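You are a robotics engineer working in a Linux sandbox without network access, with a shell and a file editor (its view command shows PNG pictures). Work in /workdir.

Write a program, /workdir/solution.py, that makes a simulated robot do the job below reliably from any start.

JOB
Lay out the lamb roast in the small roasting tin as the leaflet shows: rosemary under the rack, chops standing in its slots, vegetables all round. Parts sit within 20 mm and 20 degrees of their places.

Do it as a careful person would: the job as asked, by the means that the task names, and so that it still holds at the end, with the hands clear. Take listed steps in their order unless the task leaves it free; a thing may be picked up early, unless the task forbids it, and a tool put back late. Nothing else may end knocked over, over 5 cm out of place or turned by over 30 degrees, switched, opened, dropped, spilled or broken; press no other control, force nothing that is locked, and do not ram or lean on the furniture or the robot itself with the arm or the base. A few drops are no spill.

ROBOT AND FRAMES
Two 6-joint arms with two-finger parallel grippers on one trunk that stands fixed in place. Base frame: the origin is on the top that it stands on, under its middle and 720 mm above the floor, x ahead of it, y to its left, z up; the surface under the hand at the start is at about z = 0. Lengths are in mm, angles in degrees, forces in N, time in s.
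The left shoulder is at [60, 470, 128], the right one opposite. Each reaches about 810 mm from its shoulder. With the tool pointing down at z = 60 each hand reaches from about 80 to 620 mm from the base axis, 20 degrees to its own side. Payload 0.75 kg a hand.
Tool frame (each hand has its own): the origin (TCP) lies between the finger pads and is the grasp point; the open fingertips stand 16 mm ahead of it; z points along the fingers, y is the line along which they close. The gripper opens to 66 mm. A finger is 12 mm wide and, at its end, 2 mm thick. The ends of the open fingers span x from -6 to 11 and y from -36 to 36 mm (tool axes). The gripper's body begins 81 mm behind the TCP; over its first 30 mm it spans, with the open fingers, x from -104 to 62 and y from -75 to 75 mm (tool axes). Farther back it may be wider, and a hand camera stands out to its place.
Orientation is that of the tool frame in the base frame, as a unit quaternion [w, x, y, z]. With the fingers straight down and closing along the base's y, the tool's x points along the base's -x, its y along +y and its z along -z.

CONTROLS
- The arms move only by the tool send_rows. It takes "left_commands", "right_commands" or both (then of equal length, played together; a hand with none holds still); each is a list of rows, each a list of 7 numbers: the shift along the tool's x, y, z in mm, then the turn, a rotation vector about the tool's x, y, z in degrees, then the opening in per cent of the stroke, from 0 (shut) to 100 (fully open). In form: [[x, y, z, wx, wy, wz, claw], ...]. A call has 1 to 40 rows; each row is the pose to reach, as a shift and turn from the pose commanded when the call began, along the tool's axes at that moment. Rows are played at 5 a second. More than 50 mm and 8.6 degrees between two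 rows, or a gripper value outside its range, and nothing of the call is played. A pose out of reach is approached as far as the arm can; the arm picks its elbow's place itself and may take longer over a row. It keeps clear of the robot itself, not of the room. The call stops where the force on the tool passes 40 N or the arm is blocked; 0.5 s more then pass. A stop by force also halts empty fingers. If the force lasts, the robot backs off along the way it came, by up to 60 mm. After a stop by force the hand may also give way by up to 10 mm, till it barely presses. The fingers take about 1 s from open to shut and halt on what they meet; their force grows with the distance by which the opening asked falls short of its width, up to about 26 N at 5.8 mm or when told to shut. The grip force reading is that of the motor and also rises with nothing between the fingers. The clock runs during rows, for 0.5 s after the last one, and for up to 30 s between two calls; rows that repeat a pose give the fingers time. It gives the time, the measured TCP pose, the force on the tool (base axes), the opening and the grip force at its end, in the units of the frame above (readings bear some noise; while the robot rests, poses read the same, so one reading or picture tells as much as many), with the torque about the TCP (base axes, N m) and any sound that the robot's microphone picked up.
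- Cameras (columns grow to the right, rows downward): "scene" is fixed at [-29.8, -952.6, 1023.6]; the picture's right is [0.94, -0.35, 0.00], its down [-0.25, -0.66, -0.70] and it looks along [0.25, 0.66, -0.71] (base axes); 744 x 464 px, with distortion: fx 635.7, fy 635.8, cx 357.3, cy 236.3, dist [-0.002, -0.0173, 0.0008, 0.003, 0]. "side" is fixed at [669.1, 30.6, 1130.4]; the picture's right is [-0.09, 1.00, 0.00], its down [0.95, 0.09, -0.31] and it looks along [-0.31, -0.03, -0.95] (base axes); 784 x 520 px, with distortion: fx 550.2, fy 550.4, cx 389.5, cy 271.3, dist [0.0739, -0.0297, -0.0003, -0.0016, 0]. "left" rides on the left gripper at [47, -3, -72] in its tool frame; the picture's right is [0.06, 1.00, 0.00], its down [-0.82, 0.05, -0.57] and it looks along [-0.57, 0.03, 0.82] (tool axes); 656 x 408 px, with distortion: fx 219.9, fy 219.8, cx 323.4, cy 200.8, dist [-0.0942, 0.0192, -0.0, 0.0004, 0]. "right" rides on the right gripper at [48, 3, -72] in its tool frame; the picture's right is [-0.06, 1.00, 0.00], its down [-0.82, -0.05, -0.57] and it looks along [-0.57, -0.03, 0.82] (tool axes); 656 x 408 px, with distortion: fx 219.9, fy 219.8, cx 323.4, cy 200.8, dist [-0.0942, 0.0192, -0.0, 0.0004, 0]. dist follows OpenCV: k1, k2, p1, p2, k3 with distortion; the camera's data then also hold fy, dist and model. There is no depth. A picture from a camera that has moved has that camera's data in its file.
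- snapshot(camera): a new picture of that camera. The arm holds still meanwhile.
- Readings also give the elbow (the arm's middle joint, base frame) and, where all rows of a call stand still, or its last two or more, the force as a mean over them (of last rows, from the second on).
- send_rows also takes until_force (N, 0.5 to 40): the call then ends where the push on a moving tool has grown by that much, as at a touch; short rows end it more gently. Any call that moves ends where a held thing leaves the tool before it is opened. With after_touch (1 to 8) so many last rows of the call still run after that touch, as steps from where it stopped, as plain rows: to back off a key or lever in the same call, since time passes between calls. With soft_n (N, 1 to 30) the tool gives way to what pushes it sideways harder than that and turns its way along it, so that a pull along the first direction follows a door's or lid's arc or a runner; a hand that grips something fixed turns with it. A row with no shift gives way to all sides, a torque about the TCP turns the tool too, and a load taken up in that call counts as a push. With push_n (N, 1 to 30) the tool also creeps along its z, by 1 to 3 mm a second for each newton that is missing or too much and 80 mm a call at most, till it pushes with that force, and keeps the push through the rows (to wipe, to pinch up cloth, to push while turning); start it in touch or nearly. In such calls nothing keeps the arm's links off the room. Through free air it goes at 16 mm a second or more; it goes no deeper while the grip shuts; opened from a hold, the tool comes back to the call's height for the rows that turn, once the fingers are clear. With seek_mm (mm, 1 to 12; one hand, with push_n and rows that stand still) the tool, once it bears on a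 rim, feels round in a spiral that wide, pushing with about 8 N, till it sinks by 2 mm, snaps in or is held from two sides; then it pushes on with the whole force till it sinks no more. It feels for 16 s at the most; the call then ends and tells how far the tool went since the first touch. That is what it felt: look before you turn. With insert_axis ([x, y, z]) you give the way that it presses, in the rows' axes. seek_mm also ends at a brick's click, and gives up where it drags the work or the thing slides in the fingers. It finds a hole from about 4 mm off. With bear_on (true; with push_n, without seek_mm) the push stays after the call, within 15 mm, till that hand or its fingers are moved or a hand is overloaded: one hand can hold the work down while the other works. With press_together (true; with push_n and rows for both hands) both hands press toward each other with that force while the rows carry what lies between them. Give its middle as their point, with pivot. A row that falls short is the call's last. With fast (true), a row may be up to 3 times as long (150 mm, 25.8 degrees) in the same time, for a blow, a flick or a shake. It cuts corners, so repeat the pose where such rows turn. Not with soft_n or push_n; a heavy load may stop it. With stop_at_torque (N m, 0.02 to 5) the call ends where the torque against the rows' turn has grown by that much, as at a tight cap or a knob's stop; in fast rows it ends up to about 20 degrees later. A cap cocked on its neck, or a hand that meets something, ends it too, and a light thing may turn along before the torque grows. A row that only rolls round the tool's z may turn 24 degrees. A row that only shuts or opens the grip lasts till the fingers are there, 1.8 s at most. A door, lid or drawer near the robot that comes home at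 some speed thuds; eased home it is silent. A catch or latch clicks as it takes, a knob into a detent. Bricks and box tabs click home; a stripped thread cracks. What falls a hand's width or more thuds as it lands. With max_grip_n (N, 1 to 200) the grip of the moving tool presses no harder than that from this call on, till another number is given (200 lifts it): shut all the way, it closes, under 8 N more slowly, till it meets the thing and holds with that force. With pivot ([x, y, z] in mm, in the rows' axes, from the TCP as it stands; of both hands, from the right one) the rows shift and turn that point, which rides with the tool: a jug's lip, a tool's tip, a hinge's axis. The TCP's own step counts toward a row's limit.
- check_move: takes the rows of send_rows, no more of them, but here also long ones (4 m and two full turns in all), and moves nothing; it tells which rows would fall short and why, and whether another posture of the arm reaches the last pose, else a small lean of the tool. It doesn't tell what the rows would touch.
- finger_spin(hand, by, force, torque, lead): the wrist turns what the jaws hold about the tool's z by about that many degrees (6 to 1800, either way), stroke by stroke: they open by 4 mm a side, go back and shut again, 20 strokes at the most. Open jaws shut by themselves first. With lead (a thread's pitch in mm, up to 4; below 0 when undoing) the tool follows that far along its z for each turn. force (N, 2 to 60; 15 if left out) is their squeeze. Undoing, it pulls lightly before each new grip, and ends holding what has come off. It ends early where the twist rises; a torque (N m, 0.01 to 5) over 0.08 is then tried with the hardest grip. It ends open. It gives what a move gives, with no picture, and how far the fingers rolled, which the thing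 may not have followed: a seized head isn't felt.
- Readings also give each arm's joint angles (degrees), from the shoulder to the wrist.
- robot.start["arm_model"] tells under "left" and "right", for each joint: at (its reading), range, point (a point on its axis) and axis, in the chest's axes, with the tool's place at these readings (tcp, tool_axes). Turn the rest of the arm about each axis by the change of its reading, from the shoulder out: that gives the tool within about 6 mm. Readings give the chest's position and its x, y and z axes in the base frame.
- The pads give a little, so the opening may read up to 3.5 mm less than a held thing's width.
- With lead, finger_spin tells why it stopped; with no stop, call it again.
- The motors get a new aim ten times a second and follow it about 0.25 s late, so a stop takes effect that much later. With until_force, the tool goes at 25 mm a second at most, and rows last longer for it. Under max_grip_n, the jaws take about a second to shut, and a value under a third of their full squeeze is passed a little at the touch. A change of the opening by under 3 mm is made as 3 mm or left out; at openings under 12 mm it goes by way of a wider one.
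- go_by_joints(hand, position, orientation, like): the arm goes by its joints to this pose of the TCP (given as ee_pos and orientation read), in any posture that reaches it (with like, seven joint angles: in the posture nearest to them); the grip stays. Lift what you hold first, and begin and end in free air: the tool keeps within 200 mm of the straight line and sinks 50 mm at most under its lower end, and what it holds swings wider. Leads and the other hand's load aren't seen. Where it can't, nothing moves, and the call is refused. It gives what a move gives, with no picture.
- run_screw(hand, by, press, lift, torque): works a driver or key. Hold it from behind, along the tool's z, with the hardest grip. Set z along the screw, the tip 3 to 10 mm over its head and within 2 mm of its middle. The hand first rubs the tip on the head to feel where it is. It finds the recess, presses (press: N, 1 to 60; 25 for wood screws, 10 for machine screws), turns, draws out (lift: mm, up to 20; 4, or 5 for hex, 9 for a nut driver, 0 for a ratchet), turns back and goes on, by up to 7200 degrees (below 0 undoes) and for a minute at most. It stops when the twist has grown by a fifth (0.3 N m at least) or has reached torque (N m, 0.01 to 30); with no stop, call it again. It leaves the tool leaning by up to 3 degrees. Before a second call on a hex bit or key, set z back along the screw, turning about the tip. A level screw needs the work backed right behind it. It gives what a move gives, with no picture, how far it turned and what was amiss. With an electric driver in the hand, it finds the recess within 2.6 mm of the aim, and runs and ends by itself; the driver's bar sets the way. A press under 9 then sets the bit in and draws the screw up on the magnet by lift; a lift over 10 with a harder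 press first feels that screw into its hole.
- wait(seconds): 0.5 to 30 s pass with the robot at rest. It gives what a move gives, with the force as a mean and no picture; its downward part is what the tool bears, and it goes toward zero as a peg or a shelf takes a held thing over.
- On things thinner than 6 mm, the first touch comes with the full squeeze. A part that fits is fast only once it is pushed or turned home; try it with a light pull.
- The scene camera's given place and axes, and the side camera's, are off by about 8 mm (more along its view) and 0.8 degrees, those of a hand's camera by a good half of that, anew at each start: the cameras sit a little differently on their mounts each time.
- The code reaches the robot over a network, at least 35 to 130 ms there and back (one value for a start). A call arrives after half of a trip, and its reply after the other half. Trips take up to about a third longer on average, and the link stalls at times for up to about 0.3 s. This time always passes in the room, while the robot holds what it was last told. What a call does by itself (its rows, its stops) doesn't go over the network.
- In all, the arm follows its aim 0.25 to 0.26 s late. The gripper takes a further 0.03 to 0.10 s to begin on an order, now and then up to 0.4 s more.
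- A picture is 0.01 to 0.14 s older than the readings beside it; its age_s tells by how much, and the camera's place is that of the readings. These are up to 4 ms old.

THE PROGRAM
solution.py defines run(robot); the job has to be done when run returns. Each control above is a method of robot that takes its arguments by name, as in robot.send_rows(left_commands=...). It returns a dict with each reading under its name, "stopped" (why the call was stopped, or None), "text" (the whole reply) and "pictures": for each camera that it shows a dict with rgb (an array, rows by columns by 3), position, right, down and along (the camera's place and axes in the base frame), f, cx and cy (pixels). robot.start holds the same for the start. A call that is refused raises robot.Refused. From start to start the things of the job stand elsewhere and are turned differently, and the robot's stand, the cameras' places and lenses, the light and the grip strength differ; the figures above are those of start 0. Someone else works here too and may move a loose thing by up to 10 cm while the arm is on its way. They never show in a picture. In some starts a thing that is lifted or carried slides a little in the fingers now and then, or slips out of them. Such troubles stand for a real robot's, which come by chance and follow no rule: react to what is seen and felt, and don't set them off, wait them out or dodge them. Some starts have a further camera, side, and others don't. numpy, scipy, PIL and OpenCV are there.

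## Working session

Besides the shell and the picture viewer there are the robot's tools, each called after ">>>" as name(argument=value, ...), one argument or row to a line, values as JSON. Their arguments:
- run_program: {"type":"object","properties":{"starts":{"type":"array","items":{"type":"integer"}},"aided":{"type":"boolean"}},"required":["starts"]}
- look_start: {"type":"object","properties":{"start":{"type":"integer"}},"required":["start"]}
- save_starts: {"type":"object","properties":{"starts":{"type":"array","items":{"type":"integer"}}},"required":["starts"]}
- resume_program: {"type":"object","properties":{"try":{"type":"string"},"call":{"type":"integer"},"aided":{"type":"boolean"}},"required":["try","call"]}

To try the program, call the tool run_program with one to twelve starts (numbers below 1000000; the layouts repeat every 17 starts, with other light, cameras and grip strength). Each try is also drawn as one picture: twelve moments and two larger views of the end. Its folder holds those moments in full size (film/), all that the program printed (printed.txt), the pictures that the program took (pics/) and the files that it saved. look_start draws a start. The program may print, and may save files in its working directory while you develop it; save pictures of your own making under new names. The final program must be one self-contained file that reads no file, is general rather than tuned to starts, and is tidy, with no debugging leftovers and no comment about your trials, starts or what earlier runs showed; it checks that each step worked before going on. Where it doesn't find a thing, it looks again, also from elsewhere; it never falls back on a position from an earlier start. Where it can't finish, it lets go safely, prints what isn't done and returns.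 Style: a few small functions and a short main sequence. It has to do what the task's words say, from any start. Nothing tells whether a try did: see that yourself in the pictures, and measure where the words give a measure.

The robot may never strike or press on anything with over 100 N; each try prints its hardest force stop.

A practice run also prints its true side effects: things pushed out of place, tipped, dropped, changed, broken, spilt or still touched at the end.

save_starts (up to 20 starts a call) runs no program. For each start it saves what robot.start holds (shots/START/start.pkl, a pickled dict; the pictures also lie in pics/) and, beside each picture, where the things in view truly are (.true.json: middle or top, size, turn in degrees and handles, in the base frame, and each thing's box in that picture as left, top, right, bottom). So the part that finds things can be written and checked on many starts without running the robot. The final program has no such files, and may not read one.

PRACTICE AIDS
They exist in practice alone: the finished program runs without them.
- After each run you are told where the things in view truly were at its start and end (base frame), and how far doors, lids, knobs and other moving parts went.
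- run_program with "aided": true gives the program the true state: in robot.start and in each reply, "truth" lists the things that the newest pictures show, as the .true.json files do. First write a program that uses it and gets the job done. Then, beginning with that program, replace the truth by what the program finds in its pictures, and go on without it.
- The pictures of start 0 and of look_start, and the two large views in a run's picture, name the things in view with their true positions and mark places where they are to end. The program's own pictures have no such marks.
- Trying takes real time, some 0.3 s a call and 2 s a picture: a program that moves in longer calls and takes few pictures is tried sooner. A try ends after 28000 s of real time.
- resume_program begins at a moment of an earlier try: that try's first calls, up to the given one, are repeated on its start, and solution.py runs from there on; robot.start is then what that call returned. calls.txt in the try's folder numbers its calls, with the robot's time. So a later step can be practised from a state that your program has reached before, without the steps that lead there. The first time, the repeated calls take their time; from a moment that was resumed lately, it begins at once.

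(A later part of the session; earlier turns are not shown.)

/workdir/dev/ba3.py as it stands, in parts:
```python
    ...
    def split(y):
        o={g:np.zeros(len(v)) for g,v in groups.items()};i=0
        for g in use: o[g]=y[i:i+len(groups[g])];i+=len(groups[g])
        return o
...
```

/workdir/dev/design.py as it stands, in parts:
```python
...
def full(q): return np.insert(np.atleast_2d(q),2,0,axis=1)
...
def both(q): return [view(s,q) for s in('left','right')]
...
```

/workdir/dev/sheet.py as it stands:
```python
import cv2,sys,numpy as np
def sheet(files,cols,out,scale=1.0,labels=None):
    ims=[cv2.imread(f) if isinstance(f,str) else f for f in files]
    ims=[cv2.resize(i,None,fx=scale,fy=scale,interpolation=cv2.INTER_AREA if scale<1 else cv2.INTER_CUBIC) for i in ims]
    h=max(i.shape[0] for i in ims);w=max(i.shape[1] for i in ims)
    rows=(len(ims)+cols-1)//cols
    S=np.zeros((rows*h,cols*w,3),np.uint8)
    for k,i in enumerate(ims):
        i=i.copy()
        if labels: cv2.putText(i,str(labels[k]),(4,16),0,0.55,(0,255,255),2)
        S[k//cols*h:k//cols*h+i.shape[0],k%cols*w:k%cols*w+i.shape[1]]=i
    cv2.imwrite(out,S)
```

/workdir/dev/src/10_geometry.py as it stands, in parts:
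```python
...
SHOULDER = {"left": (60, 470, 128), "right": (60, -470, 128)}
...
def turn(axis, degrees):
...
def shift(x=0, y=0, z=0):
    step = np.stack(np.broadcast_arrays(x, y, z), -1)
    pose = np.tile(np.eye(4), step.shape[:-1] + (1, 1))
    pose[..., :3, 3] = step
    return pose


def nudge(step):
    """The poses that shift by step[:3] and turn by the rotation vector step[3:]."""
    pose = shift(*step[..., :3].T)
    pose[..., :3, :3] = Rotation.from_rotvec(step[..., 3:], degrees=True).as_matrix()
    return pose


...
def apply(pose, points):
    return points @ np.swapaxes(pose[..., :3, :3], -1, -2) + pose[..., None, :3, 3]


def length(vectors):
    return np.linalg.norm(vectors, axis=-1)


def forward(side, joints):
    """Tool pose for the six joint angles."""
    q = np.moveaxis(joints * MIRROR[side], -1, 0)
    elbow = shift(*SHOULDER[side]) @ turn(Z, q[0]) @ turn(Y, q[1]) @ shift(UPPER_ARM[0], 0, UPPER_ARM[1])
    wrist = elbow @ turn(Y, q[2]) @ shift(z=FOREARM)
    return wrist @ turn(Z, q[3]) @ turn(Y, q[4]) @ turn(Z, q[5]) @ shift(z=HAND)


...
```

```bash
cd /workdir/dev
cat > src/20_views.py <<'E'
# ---------------------------------------------------------------- pictures and calibration

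FINGERS_IN_PICTURE = [[(0, 180), (130, 165), (250, 135), (268, 175), (190, 408), (0, 408)],
                      [(656, 180), (530, 165), (395, 135), (378, 175), (455, 408), (656, 408)]]
CLEAR = cv2.fillPoly(np.ones((408, 656), np.uint8), np.array(FINGERS_IN_PICTURE), 0)
LEAFLET = shift(x=590) @ turn(Y, -50)
ARM_SPREAD = [2.5, .5, .5, 4, 2.5, 3.5, 4, 4, 4, .4, .4, .4, 3, 3, 3]
JOINT_PLAY = 0.08


def plane(pose, half_x, half_y, pitch=1.0):
    """A grid of points round a pose, in its x-y plane; columns run along x and rows along y."""
    x, y = np.meshgrid(np.arange(-half_x, half_x + pitch / 2, pitch), np.arange(-half_y, half_y + pitch / 2, pitch))
    return pose[:3, 3] + x[..., None] * pose[:3, X] + y[..., None] * pose[:3, Y]


def lookup(image, pixels):
    return cv2.remap(image, pixels.astype(np.float32), None, cv2.INTER_LINEAR)


def solve(errors, spread, widths):
    """Robust least squares with a prior spread per unknown; errors beyond a width count less."""
    unknowns, unit = np.zeros(len(spread)), np.eye(len(spread))
    for width in widths:
        error = errors(unknowns * spread)
        slope = np.stack([(errors((unknowns + 1e-3 * row) * spread) - error) / 1e-3 for row in unit])
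        weight = 1 / (width ** 2 + error ** 2)
        unknowns -= np.linalg.solve(slope * weight @ slope.T + unit, slope @ (weight * error) + unknowns)
    return unknowns * spread


def true_tool(side, joints, flaws):
    """The tool's pose given an arm's flaws: six joint offsets, the camera's seat, the base's shift."""
    return shift(*flaws[12:]) @ forward(side, joints + flaws[:6])


class View:
    """A hand camera's picture and the pose from which it was taken."""

    def __init__(self, side, joints, picture, flaws):
        self.side, self.joints, self.rgb = side, joints, picture["rgb"]
        self.focus, self.centre = np.array([picture["f"], picture["fy"]]), np.array([picture["cx"], picture["cy"]])
        self.dist = np.array(picture["dist"], float)
        told = shift(*picture["position"])
        told[:3, :3] = Rotation.from_matrix(np.transpose([picture[k] for k in ("right", "down", "along")])).as_matrix()
        self.seat = np.linalg.inv(forward(side, joints)) @ told
        self.pose = true_tool(side, joints, flaws) @ nudge(flaws[6:12]) @ self.seat

    def project(self, points):
        """Pixels of a 2-d array of points, and how well each is seen (0: not at all)."""
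        local = (points - self.pose[:3, 3]) @ self.pose[:3, :3]
        distance = length(local)
        flat = local[..., :2] / np.maximum(local[..., 2], 0.4 * distance)[..., None]
        radius = (flat ** 2).sum(-1, keepdims=True)
        pixels = flat * (1 + self.dist[0] * radius + self.dist[1] * radius ** 2) * self.focus + self.centre
        seen = (lookup(CLEAR, pixels) > 0) & (local[..., 2] > 0.4 * distance)
        steepness = (self.pose[Z, 3] - points[..., Z]) / distance
        return pixels, seen * np.clip(steepness / 0.3 - 1.2, 0, 1) * (300 / distance) ** 2


def features(view):
    """SIFT features on the table and the leaflet, each seen as from straight above: points, descriptors."""
    grey = cv2.createCLAHE(2.0, (4, 4)).apply(cv2.cvtColor(view.rgb, cv2.COLOR_RGB2GRAY))
    sift = cv2.SIFT_create(1200, contrastThreshold=0.02, enable_precise_upscale=True)
    points, descriptors = np.zeros((0, 3)), np.zeros((0, 128), np.float32)
    table = shift(330, view.pose[Y, 3], 10)
    for pose, grid in (table, plane(table, 330, 450)), (LEAFLET, plane(LEAFLET @ shift(150, -70), 150, 350)):
        pixels, quality = view.project(grid)
        mask = cv2.erode((quality > 0.1).astype(np.uint8), np.ones((11, 11)))
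        keys, found = sift.detectAndCompute(lookup(grey, pixels), mask)
        if keys:
            small = np.array([key.size < 22 for key in keys])
            points = np.r_[points, grid[0, 0] + cv2.KeyPoint_convert(keys)[small] @ pose[:3, :2].T]
            descriptors = np.r_[descriptors, np.sqrt(found / found.sum(1, keepdims=True))[small]]
    return points, descriptors


def match_features(views):
    """Pairs of view numbers, and the two rays (in the cameras' axes) of each feature seen in both."""
    found = [features(view) for view in views]
    pairs, rays = [], []
    for i, j in itertools.combinations(range(len(views)), 2):
        (points_i, codes_i), (points_j, codes_j) = found[i], found[j]
        if min(len(points_i), len(points_j)) < 8:
            continue
        unlike = np.where(length(points_i[:, None] - points_j) < 110, 2 - 2 * codes_i @ codes_j.T, 2)
        best, (first, second) = unlike.argmin(1), np.partition(unlike, 1, 1)[:, :2].T
        good = (first < np.minimum(0.6 * second, 0.22)) & (unlike.argmin(0)[best] == np.arange(len(best)))
        ends = np.stack([points_i[good], points_j[best[good]]], 1)
        move = ends[:, 0] - ends[:, 1]
        ends = ends[(length(move[:, None] - move) < 20).sum(1) >= 4][:150]
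        pairs += [(i, j)] * len(ends)
        rays.append(np.stack([apply(np.linalg.inv(views[k].pose), ends[:, n]) for n, k in enumerate((i, j))], 1))
    rays = np.concatenate(rays)
    return np.array(pairs), rays / length(rays)[..., None]


def cross_rays(poses, pairs, rays):
    """Where each pair of rays comes closest, and by how many pixels it misses."""
    origin, way = poses[pairs][..., :3, 3], np.einsum("npij,npj->npi", poses[pairs][..., :3, :3], rays)
    base, normal = origin[:, 1] - origin[:, 0], np.cross(way[:, 0], way[:, 1])
    leverage = np.hypot(length(np.cross(base, way[:, 0])), length(np.cross(base, way[:, 1])))
    depth = (np.cross(base, way[:, 1]) * normal).sum(1) / (normal ** 2).sum(1)
    return origin[:, 0] + depth[:, None] * way[:, 0], 250 * (base * normal).sum(1) / leverage


def calibrate(views):
    """Find the arms' flaws that make the views agree; corrects the views and returns the flaws."""
    pairs, rays = match_features(views)
    joints, seats = np.array([view.joints for view in views]), np.array([view.seat for view in views])

    def poses(unknowns):
        play = np.resize(unknowns[30:], joints.shape)
        result = np.empty_like(seats)
        for side, flaws in zip(SHOULDER, unknowns[:30].reshape(2, -1)):
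            own = np.array([view.side == side for view in views])
            result[own] = true_tool(side, (joints + play)[own], flaws) @ nudge(flaws[6:12]) @ seats[own]
        return result

    def errors(unknowns):
        points, misses = cross_rays(poses(unknowns), pairs, rays)
        return np.r_[misses, points[::8, Z] / 5]

    rough = solve(errors, np.tile(ARM_SPREAD, 2), np.geomspace(20, 1, 12))
    spread = np.r_[np.tile(ARM_SPREAD, 2), np.full(joints.size, JOINT_PLAY)]
    rough = np.r_[rough, np.zeros(joints.size)]
    unknowns = rough + solve(lambda change: errors(rough + change), spread, [1, .7, .5, .5])
    for view, pose in zip(views, poses(unknowns)):
        view.pose = pose
    global DBG; DBG = cross_rays(poses(unknowns), pairs, rays), pairs
    return dict(zip(SHOULDER, unknowns[:30].reshape(2, -1)))


E
cat > load.py <<'E'
import pickle,sys,time,os
os.environ['OMP_NUM_THREADS']='1';os.environ['OPENBLAS_NUM_THREADS']='1'
import glob
for _f in sorted(glob.glob('/workdir/dev/src/[0-9]*.py')): exec(compile(open(_f).read(),_f,'exec'))
from sheet import sheet
np.set_printoptions(precision=1,suppress=True,linewidth=200)
def load(run):
    log=pickle.load(open(f'/workdir/runs/{run}/log.pkl','rb'));V=[];truth={}
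    for k,(name,kw,o) in enumerate(log):
        if 'left_ee_pos' in o: last=o
        for t in o.get('truth',[]): truth[t['name'],tuple(t['centre'])]=t
        if name=='snapshot':
            side=kw['camera'];p=dict(o['pictures'][side],rgb=cv2.imread(f'/workdir/runs/{run}/pics/{k:03d}_{side}.png')[...,::-1].copy())
            V.append((side,np.delete(last[side+'_joint angles'],2),p,k))
    return log,V,list(truth.values())
def show(ims,cols,scale=1,labels=None): sheet([np.ascontiguousarray(i[...,::-1]) if i.ndim==3 else cv2.cvtColor(i,cv2.COLOR_GRAY2BGR) for i in ims],cols,'/workdir/view/a.png',scale,labels)
E
cat > t_cal.py <<'E'
from load import *
for st in sys.argv[1:]:
    log,V,truth=load(f'008_start{st}');t=time.time()
    views=[View(s,q,p,np.zeros(15)) for s,q,p,k in V];fl=calibrate(views);(P,m),pairs=DBG
    g=abs(m)<1;print(st,len(m),'inl',g.mean().round(2),'med',np.median(abs(m)).round(2),'t',round(time.time()-t,1),'cross',((pairs[:,0]<10)&(pairs[:,1]>=10)&g).sum(),np.bincount(pairs[g].ravel(),minlength=20))
    for s in fl: print('  ',fl[s])
    print('   z',np.histogram(P[g,2],np.arange(-12,50,2))[0])
    pickle.dump((fl,[v.pose for v in views],P[g]),open(f'cal{st}.pkl','wb'))
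E
ls runs/008_start0/pics | tail -4; python t_cal.py 0 1 2 3 4 > c1.txt & python t_cal.py 5 6 7 8 > c2.txt; wait; cat c1.txt c2.txt
```

```text
053_right.json
053_right.png
055_right.json
055_right.png[ WARN:0@0.440] global loadsave.cpp:275 findDecoder imread_('/workdir/runs/008_start0/pics/003_left.png'): can't open/read file: check file path/integrity
Traceback (most recent call last):
[ WARN:0@0.441] global loadsave.cpp:275 findDecoder imread_('/workdir/runs/008_start5/pics/003_left.png'): can't open/read file: check file path/integrity
  File "/workdir/dev/t_cal.py", line 3, in <module>
    log,V,truth=load(f'008_start{st}');t=time.time()
                ~~~~^^^^^^^^^^^^^^^^^^
  File "/workdir/dev/load.py", line 13, in load
    side=kw['camera'];p=dict(o['pictures'][side],rgb=cv2.imread(f'/workdir/runs/{run}/pics/{k:03d}_{side}.png')[...,::-1].copy())
                                                     ~~~~~~~~~~~~~~~~~~~~~~~~~~~~~~~~~~~~~~~~~~~~~~~~~~~~~~~~~~^^^^^^^^^^
TypeError: 'NoneType' object is not subscriptable
Traceback (most recent call last):
  File "/workdir/dev/t_cal.py", line 3, in <module>
    log,V,truth=load(f'008_start{st}');t=time.time()
                ~~~~^^^^^^^^^^^^^^^^^^
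  File "/workdir/dev/load.py", line 13, in load
    side=kw['camera'];p=dict(o['pictures'][side],rgb=cv2.imread(f'/workdir/runs/{run}/pics/{k:03d}_{side}.png')[...,::-1].copy())
                                                     ~~~~~~~~~~~~~~~~~~~~~~~~~~~~~~~~~~~~~~~~~~~~~~~~~~~~~~~~~~^^^^^^^^^^
TypeError: 'NoneType' object is not subscriptable
```

```bash
cd /workdir/dev; python - <<'E'
s=open('load.py').read()
s=s.replace("V=[];truth={}","V=[];truth={};files=[f for f in sorted(glob.glob(f'/workdir/runs/{run}/pics/*.png'),key=lambda f:int(f.split('/')[-1].split('_')[0])) if '/000_' not in f]")
s=s.replace("cv2.imread(f'/workdir/runs/{run}/pics/{k:03d}_{side}.png')","cv2.imread(files[len(V)])")
open('load.py','w').write(s)
E
ls runs/008_start0/pics | grep png | tr '\n' ' '; python t_cal.py 0 1 2 3 4 > c1.txt & python t_cal.py 5 6 7 8 > c2.txt; wait; cat c1.txt c2.txt
```

```text
000_left.png 000_right.png 000_scene.png 000_side.png 004_left.png 006_left.png 009_left.png 011_left.png 014_left.png 016_left.png 020_left.png 022_left.png 025_left.png 027_left.png 031_right.png 034_right.png 037_right.png 039_right.png 042_right.png 044_right.png 048_right.png 050_right.png 053_right.png 055_right.png Traceback (most recent call last):
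  File "/workdir/dev/t_cal.py", line 4, in <module>
    views=[View(s,q,p,np.zeros(15)) for s,q,p,k in V];fl=calibrate(views);(P,m),pairs=DBG
                                                                                      ^^^
NameError: name 'DBG' is not defined
Traceback (most recent call last):
  File "/workdir/dev/t_cal.py", line 4, in <module>
    views=[View(s,q,p,np.zeros(15)) for s,q,p,k in V];fl=calibrate(views);(P,m),pairs=DBG
                                                                                      ^^^
NameError: name 'DBG' is not defined
```

```bash
cd /workdir/dev; sed -i "s/^from load import \*/exec(open('load.py').read())/" t_cal.py; python t_cal.py 0 1 2 3 4 > c1.txt & python t_cal.py 5 6 7 8 > c2.txt; wait; cat c1.txt c2.txt
```

```text
0 1675 inl 0.87 med 0.16 t 9.7 cross 391 [165 336  11 290 178 154  33  15  13  34 184 352  40 369 222  84 106  70 118 126]
   [  0.4   0.5  -0.1  -3.5   1.4  -4.3  -1.9   0.9  -0.    0.5   0.    0.1   0.2  -0.5 -22.2]
   [  2.2   0.1  -0.6  -3.9  -2.3  -3.9   0.5   4.3  -1.1   0.2  -0.1  -0.1  -0.2   0.5 -29.5]
   z [ 13  20  12  12  25  51  46  56 105 169  67  92  50  40  24  26  17  20  15   8  22   8   6  17   1   5   7  15  14  47]
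1 1518 inl 0.81 med 0.21 t 11.3 cross 349 [201 249  59 236 143  59  62  18   4  32 136 327  28 327 187 130  87  35  65  69]
   [  1.1   0.6   0.2  -3.4  -0.5   1.1   8.4   0.8  -8.6   0.1   0.   -0.   -0.1  -2.1 -19.4]
   [  0.8   0.4   0.2  -3.    0.1   1.6   2.2   3.   -0.3   0.5   0.7   0.    0.1   2.1 -20.6]
   z [13 17 11 18 14 21 48 33 50 66 64 44 72 24 21 21 18 19 35 25 27 19 23 19  9 11  7  8 17 18]
2 1494 inl 0.85 med 0.18 t 10.4 cross 42 [203  88 183 311 169  48 139  30  11  80  77 194  14 151 263 232  58 121  53 123]
   [ -1.2   0.4  -0.1   1.8   1.2  -1.8  -0.   -1.5   4.4   0.1  -0.8   0.    0.3  -1.  -22.5]
   [  2.3   0.1  -0.3  -4.6  -2.5  -2.8  -0.6   2.4  -3.   -0.1  -0.3  -0.   -0.3   1.  -25.9]
   z [ 18  19  22  30  24  39  73  54 123 285  29  11  12  23  16  16  18  19  20  15   6  16  12   5  10   6   3  14  28  15]
3 1401 inl 0.88 med 0.17 t 7.1 cross 269 [210 391  83 280 277  96  56  26  23  85 138 244  12 178 115 107  50  41  19  39]
   [ -1.2   0.7  -0.1   2.1   0.1   2.3   1.4   3.    0.6   0.2   0.3  -0.    0.2  -2.1 -24.9]
   [  0.7   1.4  -0.4  -2.   -1.5   0.6  -0.3   2.2   3.1   0.1  -0.7   0.   -0.2   2.1 -16.4]
   z [ 19  26  25  28  27  60 158 214  45  27  28  35  12  30  18  19  17  17  17  24   2   6  13   1   0   0   4   4   7   8]
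4 1306 inl 0.83 med 0.21 t 8.2 cross 303 [165 223   9 168 181 110  29  11  21  54 127 200  40 330 122  98  67  42  67 106]
   [  0.5   0.8  -0.6  -2.    0.5   3.2  -0.1   3.3   0.4   0.2  -0.4  -0.   -0.1   0.7 -21.1]
   [ -0.2   0.    0.3   1.1  -1.2   2.8  -1.7  -0.8  11.1   0.3  -0.2   0.    0.1  -0.7 -23.1]
   z [ 19  30  10  27  32  28 100  62  14  35  37  73 117  35  20  24  16  21  11  11   5   8  14   8   4  10   7  16  16  45]
5 1496 inl 0.88 med 0.16 t 8.0 cross 416 [147 303  26 227 172 176  20  21  36  60 169 343  44 326 219  97  43  48  70  93]
   [ -2.    0.6  -0.1   2.3  -0.   -1.5   2.4   0.6  -1.4   0.4  -0.6   0.    0.2   0.  -20.8]
   [  0.4   0.3  -0.2   0.3  -3.6  -3.    3.    3.6  -2.8  -0.4  -0.1  -0.   -0.2  -0.  -25.9]
   z [ 27  21  41  27  32  24  34  31  38  78 154 133  31  29  17  28  17   8  22   7   4  22   7   1  16   8  22  48  14   2]
6 2008 inl 0.88 med 0.11 t 10.0 cross 645 [218 404  36 433 185 115  44  26  16  52 247 485  30 519 265 109  93  67  90 108]
   [  0.6   0.3  -0.2  -2.4  -2.1  -3.5  -2.3   5.5   9.3   0.1   0.3   0.   -0.1  -1.7 -25.5]
   [  0.    0.4  -0.6  -0.2  -1.7   0.1   5.4   3.6  -5.3  -0.1   0.1   0.    0.1   1.7 -28.2]
   z [ 60  29  28 100  44  31  47  46 109  74 124 184  51  20  44  25  30  12  19  21   4  16  21   1  11  36  14  19  61   8]
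7 1363 inl 0.89 med 0.15 t 8.5 cross 143 [198 231 154 221 203  42 168  34  12  52  10 199  19 170 235 178  82 114  50  54]
   [ -0.4   0.1  -0.5   1.2   0.3  -0.4  -6.4  -0.1  -5.    0.2   0.3   0.    0.1   0.3 -31.7]
   [  0.4   0.8  -0.2  -1.    0.7   0.1  -1.2   0.5   8.4   0.2  -0.4   0.   -0.1  -0.3 -17.6]
   z [ 16  19  25  44  49  69 310  96  30  76  43  23  24   8  20  20   7  12   8   6   9   9   7   1   1   6   0   3   1   2]
8 1231 inl 0.87 med 0.16 t 7.2 cross 299 [136 286  34 210 168 103  49  17   4  50 157 219  26 175 138 164  43  23  52  88]
   [ -0.1   0.1   0.3   0.7  -2.3  -2.8   2.2  -3.9  11.2  -0.1   0.    0.    0.    0.1 -16.6]
   [ -0.2   0.4   0.3  -0.4  -1.2   5.1  -0.4   3.2  -5.2  -0.   -0.1   0.1  -0.   -0.1 -12. ]
   z [ 28  33  23  19  20  15  17  37  17  19  32  54 137  53  20  14  21  30  60  37  50  16  12   5  18  14   0   6  11   8]
```

```bash
cd /workdir/dev; sed -i 's|return np.r_\[misses, points\[::8, Z\] / 5\]|return misses|' src/20_views.py;  python t_cal.py 0 1 2 3 4 > c1.txt & python t_cal.py 5 6 7 8 > c2.txt; wait; cat c1.txt c2.txt | grep -v inl
cat >> load.py <<'E'
def calibrated(st):
    log,V,truth=load(f'008_start{st}');fl,poses,P=pickle.load(open(f'/workdir/dev/cal{st}.pkl','rb'))
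    views=[View(s,q,p,fl[s]) for s,q,p,k in V]
    for v,p in zip(views,poses): v.pose=p
    return views,truth,P
def ortho(views,grid,pw=4):
    A=np.zeros(grid.shape);W=np.zeros(grid.shape[:2])+1e-30
    for v in views:
        px,w=v.project(grid);w=w**pw;A+=lookup(v.rgb,px)*w[...,None];W+=w
    return (A/W[...,None]).astype('u1')
E
cat > t.py <<'E'
exec(open('load.py').read())
ims=[]
for st in (2,4):
    views,truth,P=calibrated(st);g=plane(shift(370,-60,15)@turn(Z,-90)@turn(X,180),760,350);im=ortho(views,g)
    for p in P: cv2.circle(im,(int(700-p[1]),int(720-p[0])),2,(255,0,255) if p[2]<6 else (0,255,0) if p[2]<17 else (255,255,0),-1)
    ims.append(im)
show(ims,1)
E
python t.py
```

```text
   [ 0.6  0.1 -0.1 -3.5  1.5 -4.4 -1.5  0.9 -1.8  0.4  0.1  0.1  0.2  0.6  3. ]
   [ 2.4 -0.2 -0.6 -4.  -2.1 -3.9  0.2  4.1 -2.4  0.1 -0.1 -0.1 -0.2 -0.6 -3. ]
   z [  1   1   3   7   5  21  32  28  25  29  32  27  16  13  15  16  12  15  14  22  32  55  53 111  66 145  63  92  32  47]
   [ 1.6  0.   0.1 -3.5 -0.4  1.1  8.3  0.6 -9.8  0.2  0.1 -0.  -0.   1.2  1.1]
   [ 1.2 -0.3  0.2 -3.1  0.2  1.6  2.1  3.2 -1.6  0.5  0.8  0.   0.  -1.2 -1.1]
   z [ 4  4  6  3 24 34 28 17 18 17 11  9 16 19 12 16 19 15 21 29 59 47 71 64 43 25 22 27 21  9]
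   [-1.2  0.1 -0.1  1.9  1.4 -1.9 -0.2 -1.4  4.2  0.1 -0.7  0.   0.3 -1.   4.7]
   [ 2.4 -0.4 -0.2 -4.6 -2.5 -2.8 -0.2  2.4 -4.3 -0.1 -0.2 -0.  -0.3  1.  -4.7]
   z [  5   4   3  12  28  19  10  22  23  27  14  28  17  29  19  33  18  17  52  24  17  36  47  74 329  64  20  27  11  19]
   [-1.   0.3 -0.   2.1  0.2  2.4  1.6  3.  -0.5  0.2  0.3 -0.   0.2  0.9  2.2]
   [ 1.2  0.2 -0.4 -2.1 -1.4  0.5 -0.6  2.5  1.9  0.1 -0.4  0.  -0.2 -0.9 -2.2]
   z [  1   3   4  10  17  55  34  31  25  19  26  13  18  20  21  31  16  11  26  22  46  86 261  74  24  36  30  19  23  22]
   [ 0.6  0.4 -0.7 -2.1  0.6  3.1  0.2  3.2 -0.8  0.2 -0.3 -0.  -0.1  0.3 -0. ]
   [-0.2 -0.3  0.3  1.  -1.1  2.8 -1.7 -0.9 10.   0.2 -0.1  0.   0.1 -0.3  0. ]
   z [ 0  1  3  5  8 23 14 15 12 14 17 19 14 16 10 19 30 25 18 78 88 24 27 56 71 71 51 30 15 22]
   [-1.6 -0.1 -0.2  2.2  0.1 -1.5  2.2  0.6 -2.6  0.4 -0.4  0.   0.2  2.   1.6]
   [ 0.7 -0.2 -0.2  0.2 -3.5 -3.   2.8  3.2 -4.3 -0.4 -0.  -0.  -0.2 -2.  -1.6]
   z [  0   2   2   4   8  29  24  28  19  28  20   6  27  14  20  37  34  11  23  50  32  17  35 110  35 178  43  36  34  14]
   [ 0.7  0.  -0.2 -2.4 -2.1 -3.6 -2.2  5.6  7.4  0.1  0.4  0.  -0.  -0.3  1.1]
   [ 0.2  0.1 -0.6 -0.3 -1.6  0.2  5.3  3.6 -6.  -0.2  0.2  0.   0.   0.3 -1.1]
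   z [  2   5   5   3  10  23  28  22  24  18  18  17  20  30  29  49  41  19  74  65  30  22  42 138  65 155 156  44  36  41]
   [-0.3  0.1 -0.3  1.3  0.4 -0.5 -6.4  0.3 -4.9  0.3  0.3  0.   0.1 -0.4 -0.7]
   [ 0.3  0.3 -0.3 -0.9  0.9  0.  -1.4  0.7  7.3  0.3 -0.2  0.  -0.1  0.4  0.7]
   z [  1   3   6   1  10  22  46  26  24  19  26  29  22  16  22  36  24  20  60  29  67  58 288 124  46  12  36  35   5   5]
   [-0.1  0.2  0.3  0.6 -2.2 -2.8  1.8 -3.1 10.5 -0.   0.1  0.   0.  -0.3  2.7]
   [-0.  -0.2  0.2 -0.4 -1.3  5.  -0.3  3.2 -5.8 -0.   0.1  0.1 -0.   0.3 -2.7]
   z [  0   4   6  16  30  40  15  11  18  24  12  16  13  14  23   9  23  40  17  19  18  36 137  79  82  34  31  33  15  15]
```

View /workdir/view/a.png

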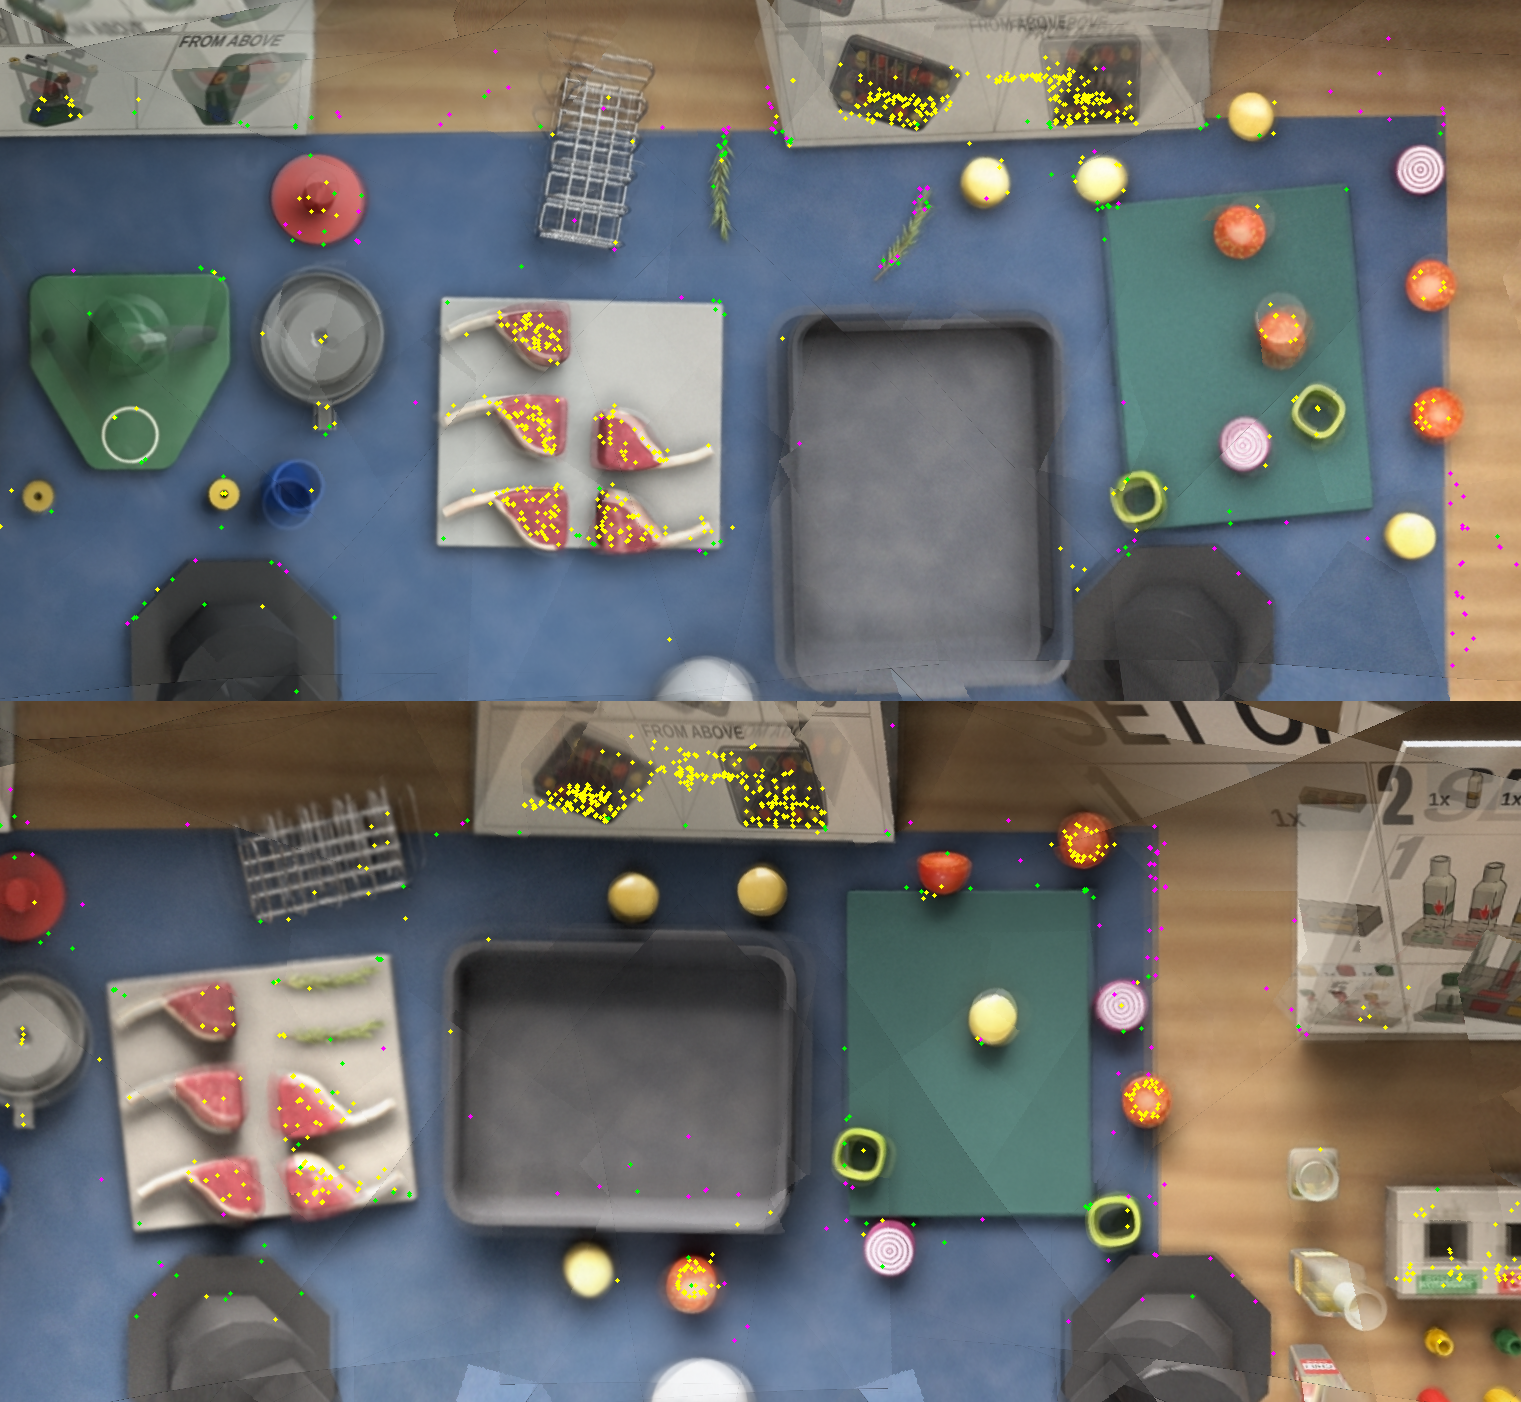

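>>> run_program(
  starts=[26,27,28,29,30,31,32,33],
  aided=true,
)

```text
start 26: the program ran to its end; ended at 84 s after 45 calls; force stops 0; side effects: none; picture: runs/009_start26/film.png
truly, at the start (base frame, mm): small roasting tin middle [280.0, 26.0, 23.0], turned 8.0 degrees; long rosemary sprig middle [550.0, 160.0, 5.0], turned 99.0 degrees; long rosemary sprig middle [403.0, 310.0, 17.0], turned -90.0 degrees; wire chop rack middle [541.0, 370.0, 29.0], turned -135.0 degrees; lamb chop middle [206.0, 461.0, 23.0], turned -13.0 degrees; lamb chop middle [296.0, 463.0, 23.0], turned -15.0 degrees; lamb chop middle [382.0, 461.0, 23.0], turned -12.0 degrees; lamb chop middle [205.0, 310.0, 23.0], turned 167.0 degrees; lamb chop middle [282.0, 310.0, 23.0], turned 164.0 degrees; potato round middle [176.0, -215.0, 12.0], turned -74.0 degrees; potato round middle [330.0, -297.0, 24.0], turned 18.0 degrees; potato round middle [572.0, -360.0, 12.0], turned -2.0 degrees; potato round middle [533.0, -68.0, 12.0], turned -149.0 degrees; tomato half middle [371.0, -373.0, 26.0], turned 39.0 degrees; tomato half middle [335.0, -487.0, 14.0], turned -26.0 degrees; tomato half middle [500.0, -297.0, 26.0], turned -3.0 degrees
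truly, at the end (base frame, mm): small roasting tin middle [280.0, 26.0, 23.0], turned 8.0 degrees; long rosemary sprig middle [550.0, 160.0, 5.0], turned 99.0 degrees; long rosemary sprig middle [403.0, 310.0, 17.0], turned -90.0 degrees; wire chop rack middle [541.0, 370.0, 29.0], turned -135.0 degrees; lamb chop middle [206.0, 461.0, 23.0], turned -13.0 degrees; lamb chop middle [296.0, 463.0, 23.0], turned -15.0 degrees; lamb chop middle [382.0, 461.0, 23.0], turned -12.0 degrees; lamb chop middle [205.0, 310.0, 23.0], turned 167.0 degrees; lamb chop middle [282.0, 310.0, 23.0], turned 164.0 degrees; potato round middle [176.0, -215.0, 12.0], turned -74.0 degrees; potato round middle [330.0, -297.0, 24.0], turned 18.0 degrees; potato round middle [572.0, -360.0, 12.0], turned -2.0 degrees; potato round middle [533.0, -68.0, 12.0], turned -149.0 degrees; tomato half middle [371.0, -373.0, 26.0], turned 39.0 degrees; tomato half middle [335.0, -487.0, 14.0], turned -26.0 degrees; tomato half middle [500.0, -297.0, 26.0], turned -3.0 degrees
calls 46 cpu 0

start 27: the program ran to its end; ended at 84 s after 45 calls; force stops 0; side effects: none; picture: runs/009_start27/film.png
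truly, at the start (base frame, mm): small roasting tin middle [336.0, -57.0, 23.0], turned -91.0 degrees; long rosemary sprig middle [77.0, 253.0, 5.0], turned 63.0 degrees; long rosemary sprig middle [445.0, 251.0, 17.0], turned -87.0 degrees; wire chop rack middle [598.0, 338.0, 29.0], turned -48.0 degrees; lamb chop middle [241.0, 392.0, 23.0], turned -10.0 degrees; lamb chop middle [331.0, 399.0, 23.0], turned -12.0 degrees; lamb chop middle [417.0, 401.0, 23.0], turned -9.0 degrees; lamb chop middle [247.0, 242.0, 23.0], turned 170.0 degrees; lamb chop middle [324.0, 245.0, 23.0], turned 167.0 degrees; potato round middle [157.0, -145.0, 12.0], turned 152.0 degrees; potato round middle [517.0, -193.0, 12.0], turned 91.0 degrees; potato round middle [532.0, -55.0, 12.0], turned 71.0 degrees; potato round middle [247.0, -534.0, 12.0], turned -100.0 degrees; tomato half middle [266.0, -312.0, 26.0], turned -162.0 degrees; tomato half middle [209.0, -449.0, 26.0], turned -34.0 degrees; tomato half middle [172.0, -292.0, 14.0], turned -26.0 degrees
truly, at the end (base frame, mm): small roasting tin middle [336.0, -57.0, 23.0], turned -91.0 degrees; long rosemary sprig middle [77.0, 253.0, 5.0], turned 63.0 degrees; long rosemary sprig middle [445.0, 251.0, 17.0], turned -87.0 degrees; wire chop rack middle [598.0, 338.0, 29.0], turned -48.0 degrees; lamb chop middle [241.0, 392.0, 23.0], turned -10.0 degrees; lamb chop middle [331.0, 399.0, 23.0], turned -12.0 degrees; lamb chop middle [417.0, 401.0, 23.0], turned -9.0 degrees; lamb chop middle [247.0, 242.0, 23.0], turned 170.0 degrees; lamb chop middle [324.0, 245.0, 23.0], turned 167.0 degrees; potato round middle [157.0, -145.0, 12.0], turned 152.0 degrees; potato round middle [517.0, -193.0, 12.0], turned 91.0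 degrees; potato round middle [532.0, -55.0, 12.0], turned 71.0 degrees; potato round middle [247.0, -534.0, 12.0], turned -100.0 degrees; tomato half middle [266.0, -312.0, 26.0], turned -162.0 degrees; tomato half middle [209.0, -449.0, 26.0], turned -34.0 degrees; tomato half middle [172.0, -292.0, 14.0], turned -26.0 degrees
calls 46 cpu 0

start 28: the program ran to its end; ended at 88 s after 45 calls; force stops 0; side effects: none; picture: runs/009_start28/film.png
truly, at the start (base frame, mm): small roasting tin middle [311.0, 49.0, 23.0], turned -96.0 degrees; long rosemary sprig middle [406.0, 290.0, 17.0], turned -158.0 degrees; long rosemary sprig middle [546.0, 482.0, 5.0], turned 141.0 degrees; wire chop rack middle [595.0, 367.0, 29.0], turned -8.0 degrees; lamb chop middle [222.0, 482.0, 23.0], turned -11.0 degrees; lamb chop middle [311.0, 487.0, 23.0], turned -13.0 degrees; lamb chop middle [397.0, 488.0, 23.0], turned -10.0 degrees; lamb chop middle [224.0, 332.0, 23.0], turned 169.0 degrees; lamb chop middle [301.0, 333.0, 23.0], turned 166.0 degrees; potato round middle [163.0, -317.0, 12.0], turned -36.0 degrees; potato round middle [325.0, -190.0, 24.0], turned -50.0 degrees; potato round middle [596.0, -272.0, 12.0], turned 64.0 degrees; potato round middle [559.0, -406.0, 12.0], turned -95.0 degrees; tomato half middle [181.0, -210.0, 17.0], turned 107.0 degrees; tomato half middle [255.0, -441.0, 14.0], turned 180.0 degrees; tomato half middle [525.0, -179.0, 26.0], turned 71.0 degrees
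truly, at the end (base frame, mm): small roasting tin middle [311.0, 49.0, 23.0], turned -96.0 degrees; long rosemary sprig middle [406.0, 290.0, 17.0], turned -158.0 degrees; long rosemary sprig middle [546.0, 482.0, 5.0], turned 141.0 degrees; wire chop rack middle [595.0, 367.0, 29.0], turned -8.0 degrees; lamb chop middle [222.0, 482.0, 23.0], turned -11.0 degrees; lamb chop middle [311.0, 487.0, 23.0], turned -13.0 degrees; lamb chop middle [397.0, 488.0, 23.0], turned -10.0 degrees; lamb chop middle [224.0, 332.0, 23.0], turned 169.0 degrees; lamb chop middle [301.0, 333.0, 23.0], turned 166.0 degrees; potato round middle [163.0, -317.0, 12.0], turned -36.0 degrees; potato round middle [325.0, -190.0, 24.0], turned -50.0 degrees; potato round middle [596.0, -272.0, 12.0], turned 64.0 degrees; potato round middle [559.0, -406.0, 12.0], turned -95.0 degrees; tomato half middle [181.0, -210.0, 17.0], turned 107.0 degrees; tomato half middle [255.0, -441.0, 14.0], turned 180.0 degrees; tomato half middle [525.0, -179.0, 26.0], turned 71.0 degrees
calls 46 cpu 0

start 29: the program ran to its end; ended at 85 s after 45 calls; force stops 0; side effects: none; picture: runs/009_start29/film.png
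truly, at the start (base frame, mm): small roasting tin middle [342.0, -24.0, 23.0], turned -90.0 degrees; long rosemary sprig middle [401.0, 242.0, 17.0], turned 90.0 degrees; long rosemary sprig middle [532.0, 22.0, 5.0], turned -118.0 degrees; wire chop rack middle [580.0, 197.0, 29.0], turned 11.0 degrees; lamb chop middle [222.0, 409.0, 23.0], turned -12.0 degrees; lamb chop middle [312.0, 412.0, 23.0], turned -14.0 degrees; lamb chop middle [398.0, 411.0, 23.0], turned -11.0 degrees; lamb chop middle [222.0, 259.0, 23.0], turned 168.0 degrees; lamb chop middle [299.0, 259.0, 23.0], turned 165.0 degrees; potato round middle [516.0, -377.0, 24.0], turned 98.0 degrees; potato round middle [165.0, -175.0, 12.0], turned 27.0 degrees; potato round middle [222.0, -517.0, 19.0], turned -54.0 degrees; potato round middle [530.0, -121.0, 12.0], turned -161.0 degrees; tomato half middle [492.0, -303.0, 26.0], turned 80.0 degrees; tomato half middle [345.0, -285.0, 26.0], turned -16.0 degrees; tomato half middle [333.0, -405.0, 26.0], turned -36.0 degrees
truly, at the end (base frame, mm): small roasting tin middle [342.0, -24.0, 23.0], turned -90.0 degrees; long rosemary sprig middle [401.0, 242.0, 17.0], turned 90.0 degrees; long rosemary sprig middle [532.0, 22.0, 5.0], turned -118.0 degrees; wire chop rack middle [580.0, 197.0, 29.0], turned 11.0 degrees; lamb chop middle [222.0, 409.0, 23.0], turned -12.0 degrees; lamb chop middle [312.0, 412.0, 23.0], turned -14.0 degrees; lamb chop middle [398.0, 411.0, 23.0], turned -11.0 degrees; lamb chop middle [222.0, 259.0, 23.0], turned 168.0 degrees; lamb chop middle [299.0, 259.0, 23.0], turned 165.0 degrees; potato round middle [516.0, -377.0, 24.0], turned 98.0 degrees; potato round middle [165.0, -175.0, 12.0], turned 27.0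 degrees; potato round middle [222.0, -517.0, 19.0], turned -54.0 degrees; potato round middle [530.0, -121.0, 12.0], turned -161.0 degrees; tomato half middle [492.0, -303.0, 26.0], turned 80.0 degrees; tomato half middle [345.0, -285.0, 26.0], turned -16.0 degrees; tomato half middle [333.0, -405.0, 26.0], turned -36.0 degrees
calls 46 cpu 0

start 30: the program ran to its end; ended at 83 s after 45 calls; force stops 0; side effects: none; picture: runs/009_start30/film.png
truly, at the start (base frame, mm): small roasting tin middle [349.0, 19.0, 23.0], turned -180.0 degrees; long rosemary sprig middle [107.0, 199.0, 5.0], turned 105.0 degrees; long rosemary sprig middle [432.0, 241.0, 17.0], turned -89.0 degrees; wire chop rack middle [590.0, 351.0, 29.0], turned 127.0 degrees; lamb chop middle [234.0, 390.0, 23.0], turned -12.0 degrees; lamb chop middle [324.0, 393.0, 23.0], turned -14.0 degrees; lamb chop middle [410.0, 393.0, 23.0], turned -11.0 degrees; lamb chop middle [234.0, 240.0, 23.0], turned 168.0 degrees; lamb chop middle [311.0, 240.0, 23.0], turned 165.0 degrees; potato round middle [534.0, -197.0, 12.0], turned -39.0 degrees; potato round middle [140.0, -266.0, 12.0], turned -59.0 degrees; potato round middle [191.0, -189.0, 12.0], turned 86.0 degrees; potato round middle [368.0, -207.0, 12.0], turned -124.0 degrees; tomato half middle [167.0, -366.0, 14.0], turned -80.0 degrees; tomato half middle [246.0, -284.0, 26.0], turned -120.0 degrees; tomato half middle [405.0, -370.0, 26.0], turned 150.0 degrees
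truly, at the end (base frame, mm): small roasting tin middle [349.0, 19.0, 23.0], turned -180.0 degrees; long rosemary sprig middle [107.0, 199.0, 5.0], turned 105.0 degrees; long rosemary sprig middle [432.0, 241.0, 17.0], turned -89.0 degrees; wire chop rack middle [590.0, 351.0, 29.0], turned 127.0 degrees; lamb chop middle [234.0, 390.0, 23.0], turned -12.0 degrees; lamb chop middle [324.0, 393.0, 23.0], turned -14.0 degrees; lamb chop middle [410.0, 393.0, 23.0], turned -11.0 degrees; lamb chop middle [234.0, 240.0, 23.0], turned 168.0 degrees; lamb chop middle [311.0, 240.0, 23.0], turned 165.0 degrees; potato round middle [534.0, -197.0, 12.0], turned -39.0 degrees; potato round middle [140.0, -266.0, 12.0], turned -59.0 degrees; potato round middle [191.0, -189.0, 12.0], turned 86.0 degrees; potato round middle [368.0, -207.0, 12.0], turned -124.0 degrees; tomato half middle [167.0, -366.0, 14.0], turned -80.0 degrees; tomato half middle [246.0, -284.0, 26.0], turned -120.0 degrees; tomato half middle [405.0, -370.0, 26.0], turned 150.0 degrees
calls 46 cpu 0

start 31: the program ran to its end; ended at 86 s after 45 calls; force stops 0; side effects: none; picture: runs/009_start31/film.png
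truly, at the start (base frame, mm): small roasting tin middle [328.0, 54.0, 23.0], turned -91.0 degrees; long rosemary sprig middle [550.0, 464.0, 5.0], turned -47.0 degrees; long rosemary sprig middle [50.0, 280.0, 5.0], turned 106.0 degrees; wire chop rack middle [531.0, 254.0, 29.0], turned -86.0 degrees; lamb chop middle [242.0, 507.0, 23.0], turned -15.0 degrees; lamb chop middle [332.0, 505.0, 23.0], turned -17.0 degrees; lamb chop middle [418.0, 500.0, 23.0], turned -14.0 degrees; lamb chop middle [234.0, 356.0, 23.0], turned 165.0 degrees; lamb chop middle [311.0, 353.0, 23.0], turned 162.0 degrees; potato round middle [140.0, -224.0, 12.0], turned -21.0 degrees; potato round middle [518.0, -160.0, 24.0], turned -137.0 degrees; potato round middle [151.0, -9.0, 12.0], turned -12.0 degrees; potato round middle [526.0, 4.0, 12.0], turned -106.0 degrees; tomato half middle [225.0, -223.0, 26.0], turned -11.0 degrees; tomato half middle [276.0, -350.0, 26.0], turned 132.0 degrees; tomato half middle [475.0, -447.0, 14.0], turned -84.0 degrees
truly, at the end (base frame, mm): small roasting tin middle [328.0, 54.0, 23.0], turned -91.0 degrees; long rosemary sprig middle [550.0, 464.0, 5.0], turned -47.0 degrees; long rosemary sprig middle [50.0, 280.0, 5.0], turned 106.0 degrees; wire chop rack middle [531.0, 254.0, 29.0], turned -86.0 degrees; lamb chop middle [242.0, 507.0, 23.0], turned -15.0 degrees; lamb chop middle [332.0, 505.0, 23.0], turned -17.0 degrees; lamb chop middle [418.0, 500.0, 23.0], turned -14.0 degrees; lamb chop middle [234.0, 356.0, 23.0], turned 165.0 degrees; lamb chop middle [311.0, 353.0, 23.0], turned 162.0 degrees; potato round middle [140.0, -224.0, 12.0], turned -21.0 degrees; potato round middle [518.0, -160.0, 24.0], turned -137.0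 degrees; potato round middle [151.0, -9.0, 12.0], turned -12.0 degrees; potato round middle [526.0, 4.0, 12.0], turned -106.0 degrees; tomato half middle [225.0, -223.0, 26.0], turned -11.0 degrees; tomato half middle [276.0, -350.0, 26.0], turned 132.0 degrees; tomato half middle [475.0, -447.0, 14.0], turned -84.0 degrees
calls 46 cpu 0

start 32: the program ran to its end; ended at 85 s after 45 calls; force stops 0; side effects: none; picture: runs/009_start32/film.png
truly, at the start (base frame, mm): small roasting tin middle [340.0, -90.0, 23.0], turned -90.0 degrees; long rosemary sprig middle [589.0, 130.0, 5.0], turned 156.0 degrees; long rosemary sprig middle [355.0, 168.0, 17.0], turned -89.0 degrees; wire chop rack middle [509.0, 278.0, 29.0], turned -124.0 degrees; lamb chop middle [158.0, 318.0, 23.0], turned -12.0 degrees; lamb chop middle [248.0, 321.0, 23.0], turned -14.0 degrees; lamb chop middle [334.0, 320.0, 23.0], turned -11.0 degrees; lamb chop middle [157.0, 168.0, 23.0], turned 168.0 degrees; lamb chop middle [234.0, 167.0, 23.0], turned 165.0 degrees; potato round middle [328.0, -492.0, 24.0], turned -87.0 degrees; potato round middle [270.0, -583.0, 12.0], turned -61.0 degrees; potato round middle [518.0, -202.0, 12.0], turned -25.0 degrees; potato round middle [543.0, -336.0, 19.0], turned 119.0 degrees; tomato half middle [455.0, -318.0, 26.0], turned -84.0 degrees; tomato half middle [153.0, -254.0, 14.0], turned 70.0 degrees; tomato half middle [452.0, -593.0, 14.0], turned 67.0 degrees
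truly, at the end (base frame, mm): small roasting tin middle [340.0, -90.0, 23.0], turned -90.0 degrees; long rosemary sprig middle [589.0, 130.0, 5.0], turned 156.0 degrees; long rosemary sprig middle [355.0, 168.0, 17.0], turned -89.0 degrees; wire chop rack middle [509.0, 278.0, 29.0], turned -124.0 degrees; lamb chop middle [158.0, 318.0, 23.0], turned -12.0 degrees; lamb chop middle [248.0, 321.0, 23.0], turned -14.0 degrees; lamb chop middle [334.0, 320.0, 23.0], turned -11.0 degrees; lamb chop middle [157.0, 168.0, 23.0], turned 168.0 degrees; lamb chop middle [234.0, 167.0, 23.0], turned 165.0 degrees; potato round middle [328.0, -492.0, 24.0], turned -87.0 degrees; potato round middle [270.0, -583.0, 12.0], turned -61.0 degrees; potato round middle [518.0, -202.0, 12.0], turned -25.0 degrees; potato round middle [543.0, -336.0, 19.0], turned 119.0 degrees; tomato half middle [455.0, -318.0, 26.0], turned -84.0 degrees; tomato half middle [153.0, -254.0, 14.0], turned 70.0 degrees; tomato half middle [452.0, -593.0, 14.0], turned 67.0 degrees
calls 46 cpu 0

start 33: the program ran to its end; ended at 83 s after 45 calls; force stops 0; side effects: none; picture: runs/009_start33/film.png
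truly, at the start (base frame, mm): small roasting tin middle [303.0, -14.0, 23.0], turned 84.0 degrees; long rosemary sprig middle [515.0, 85.0, 5.0], turned 69.0 degrees; long rosemary sprig middle [363.0, 266.0, 17.0], turned 85.0 degrees; wire chop rack middle [592.0, 355.0, 29.0], turned -15.0 degrees; lamb chop middle [243.0, 424.0, 23.0], turned -19.0 degrees; lamb chop middle [333.0, 416.0, 23.0], turned -21.0 degrees; lamb chop middle [418.0, 405.0, 23.0], turned -18.0 degrees; lamb chop middle [226.0, 274.0, 23.0], turned 161.0 degrees; lamb chop middle [302.0, 265.0, 23.0], turned 158.0 degrees; potato round middle [239.0, -398.0, 24.0], turned -175.0 degrees; potato round middle [389.0, -262.0, 24.0], turned -84.0 degrees; potato round middle [420.0, -533.0, 12.0], turned -135.0 degrees; potato round middle [478.0, -316.0, 24.0], turned -139.0 degrees; tomato half middle [135.0, -317.0, 14.0], turned -171.0 degrees; tomato half middle [313.0, -296.0, 26.0], turned -106.0 degrees; tomato half middle [496.0, -107.0, 14.0], turned -177.0 degrees
truly, at the end (base frame, mm): small roasting tin middle [303.0, -14.0, 23.0], turned 84.0 degrees; long rosemary sprig middle [515.0, 85.0, 5.0], turned 69.0 degrees; long rosemary sprig middle [363.0, 266.0, 17.0], turned 85.0 degrees; wire chop rack middle [592.0, 355.0, 29.0], turned -15.0 degrees; lamb chop middle [243.0, 424.0, 23.0], turned -19.0 degrees; lamb chop middle [333.0, 416.0, 23.0], turned -21.0 degrees; lamb chop middle [418.0, 405.0, 23.0], turned -18.0 degrees; lamb chop middle [226.0, 274.0, 23.0], turned 161.0 degrees; lamb chop middle [302.0, 265.0, 23.0], turned 158.0 degrees; potato round middle [239.0, -398.0, 24.0], turned -175.0 degrees; potato round middle [389.0, -262.0, 24.0], turned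 -84.0 degrees; potato round middle [420.0, -533.0, 12.0], turned -135.0 degrees; potato round middle [478.0, -316.0, 24.0], turned -139.0 degrees; tomato half middle [135.0, -317.0, 14.0], turned -171.0 degrees; tomato half middle [313.0, -296.0, 26.0], turned -106.0 degrees; tomato half middle [496.0, -107.0, 14.0], turned -177.0 degrees
calls 46 cpu 0
```

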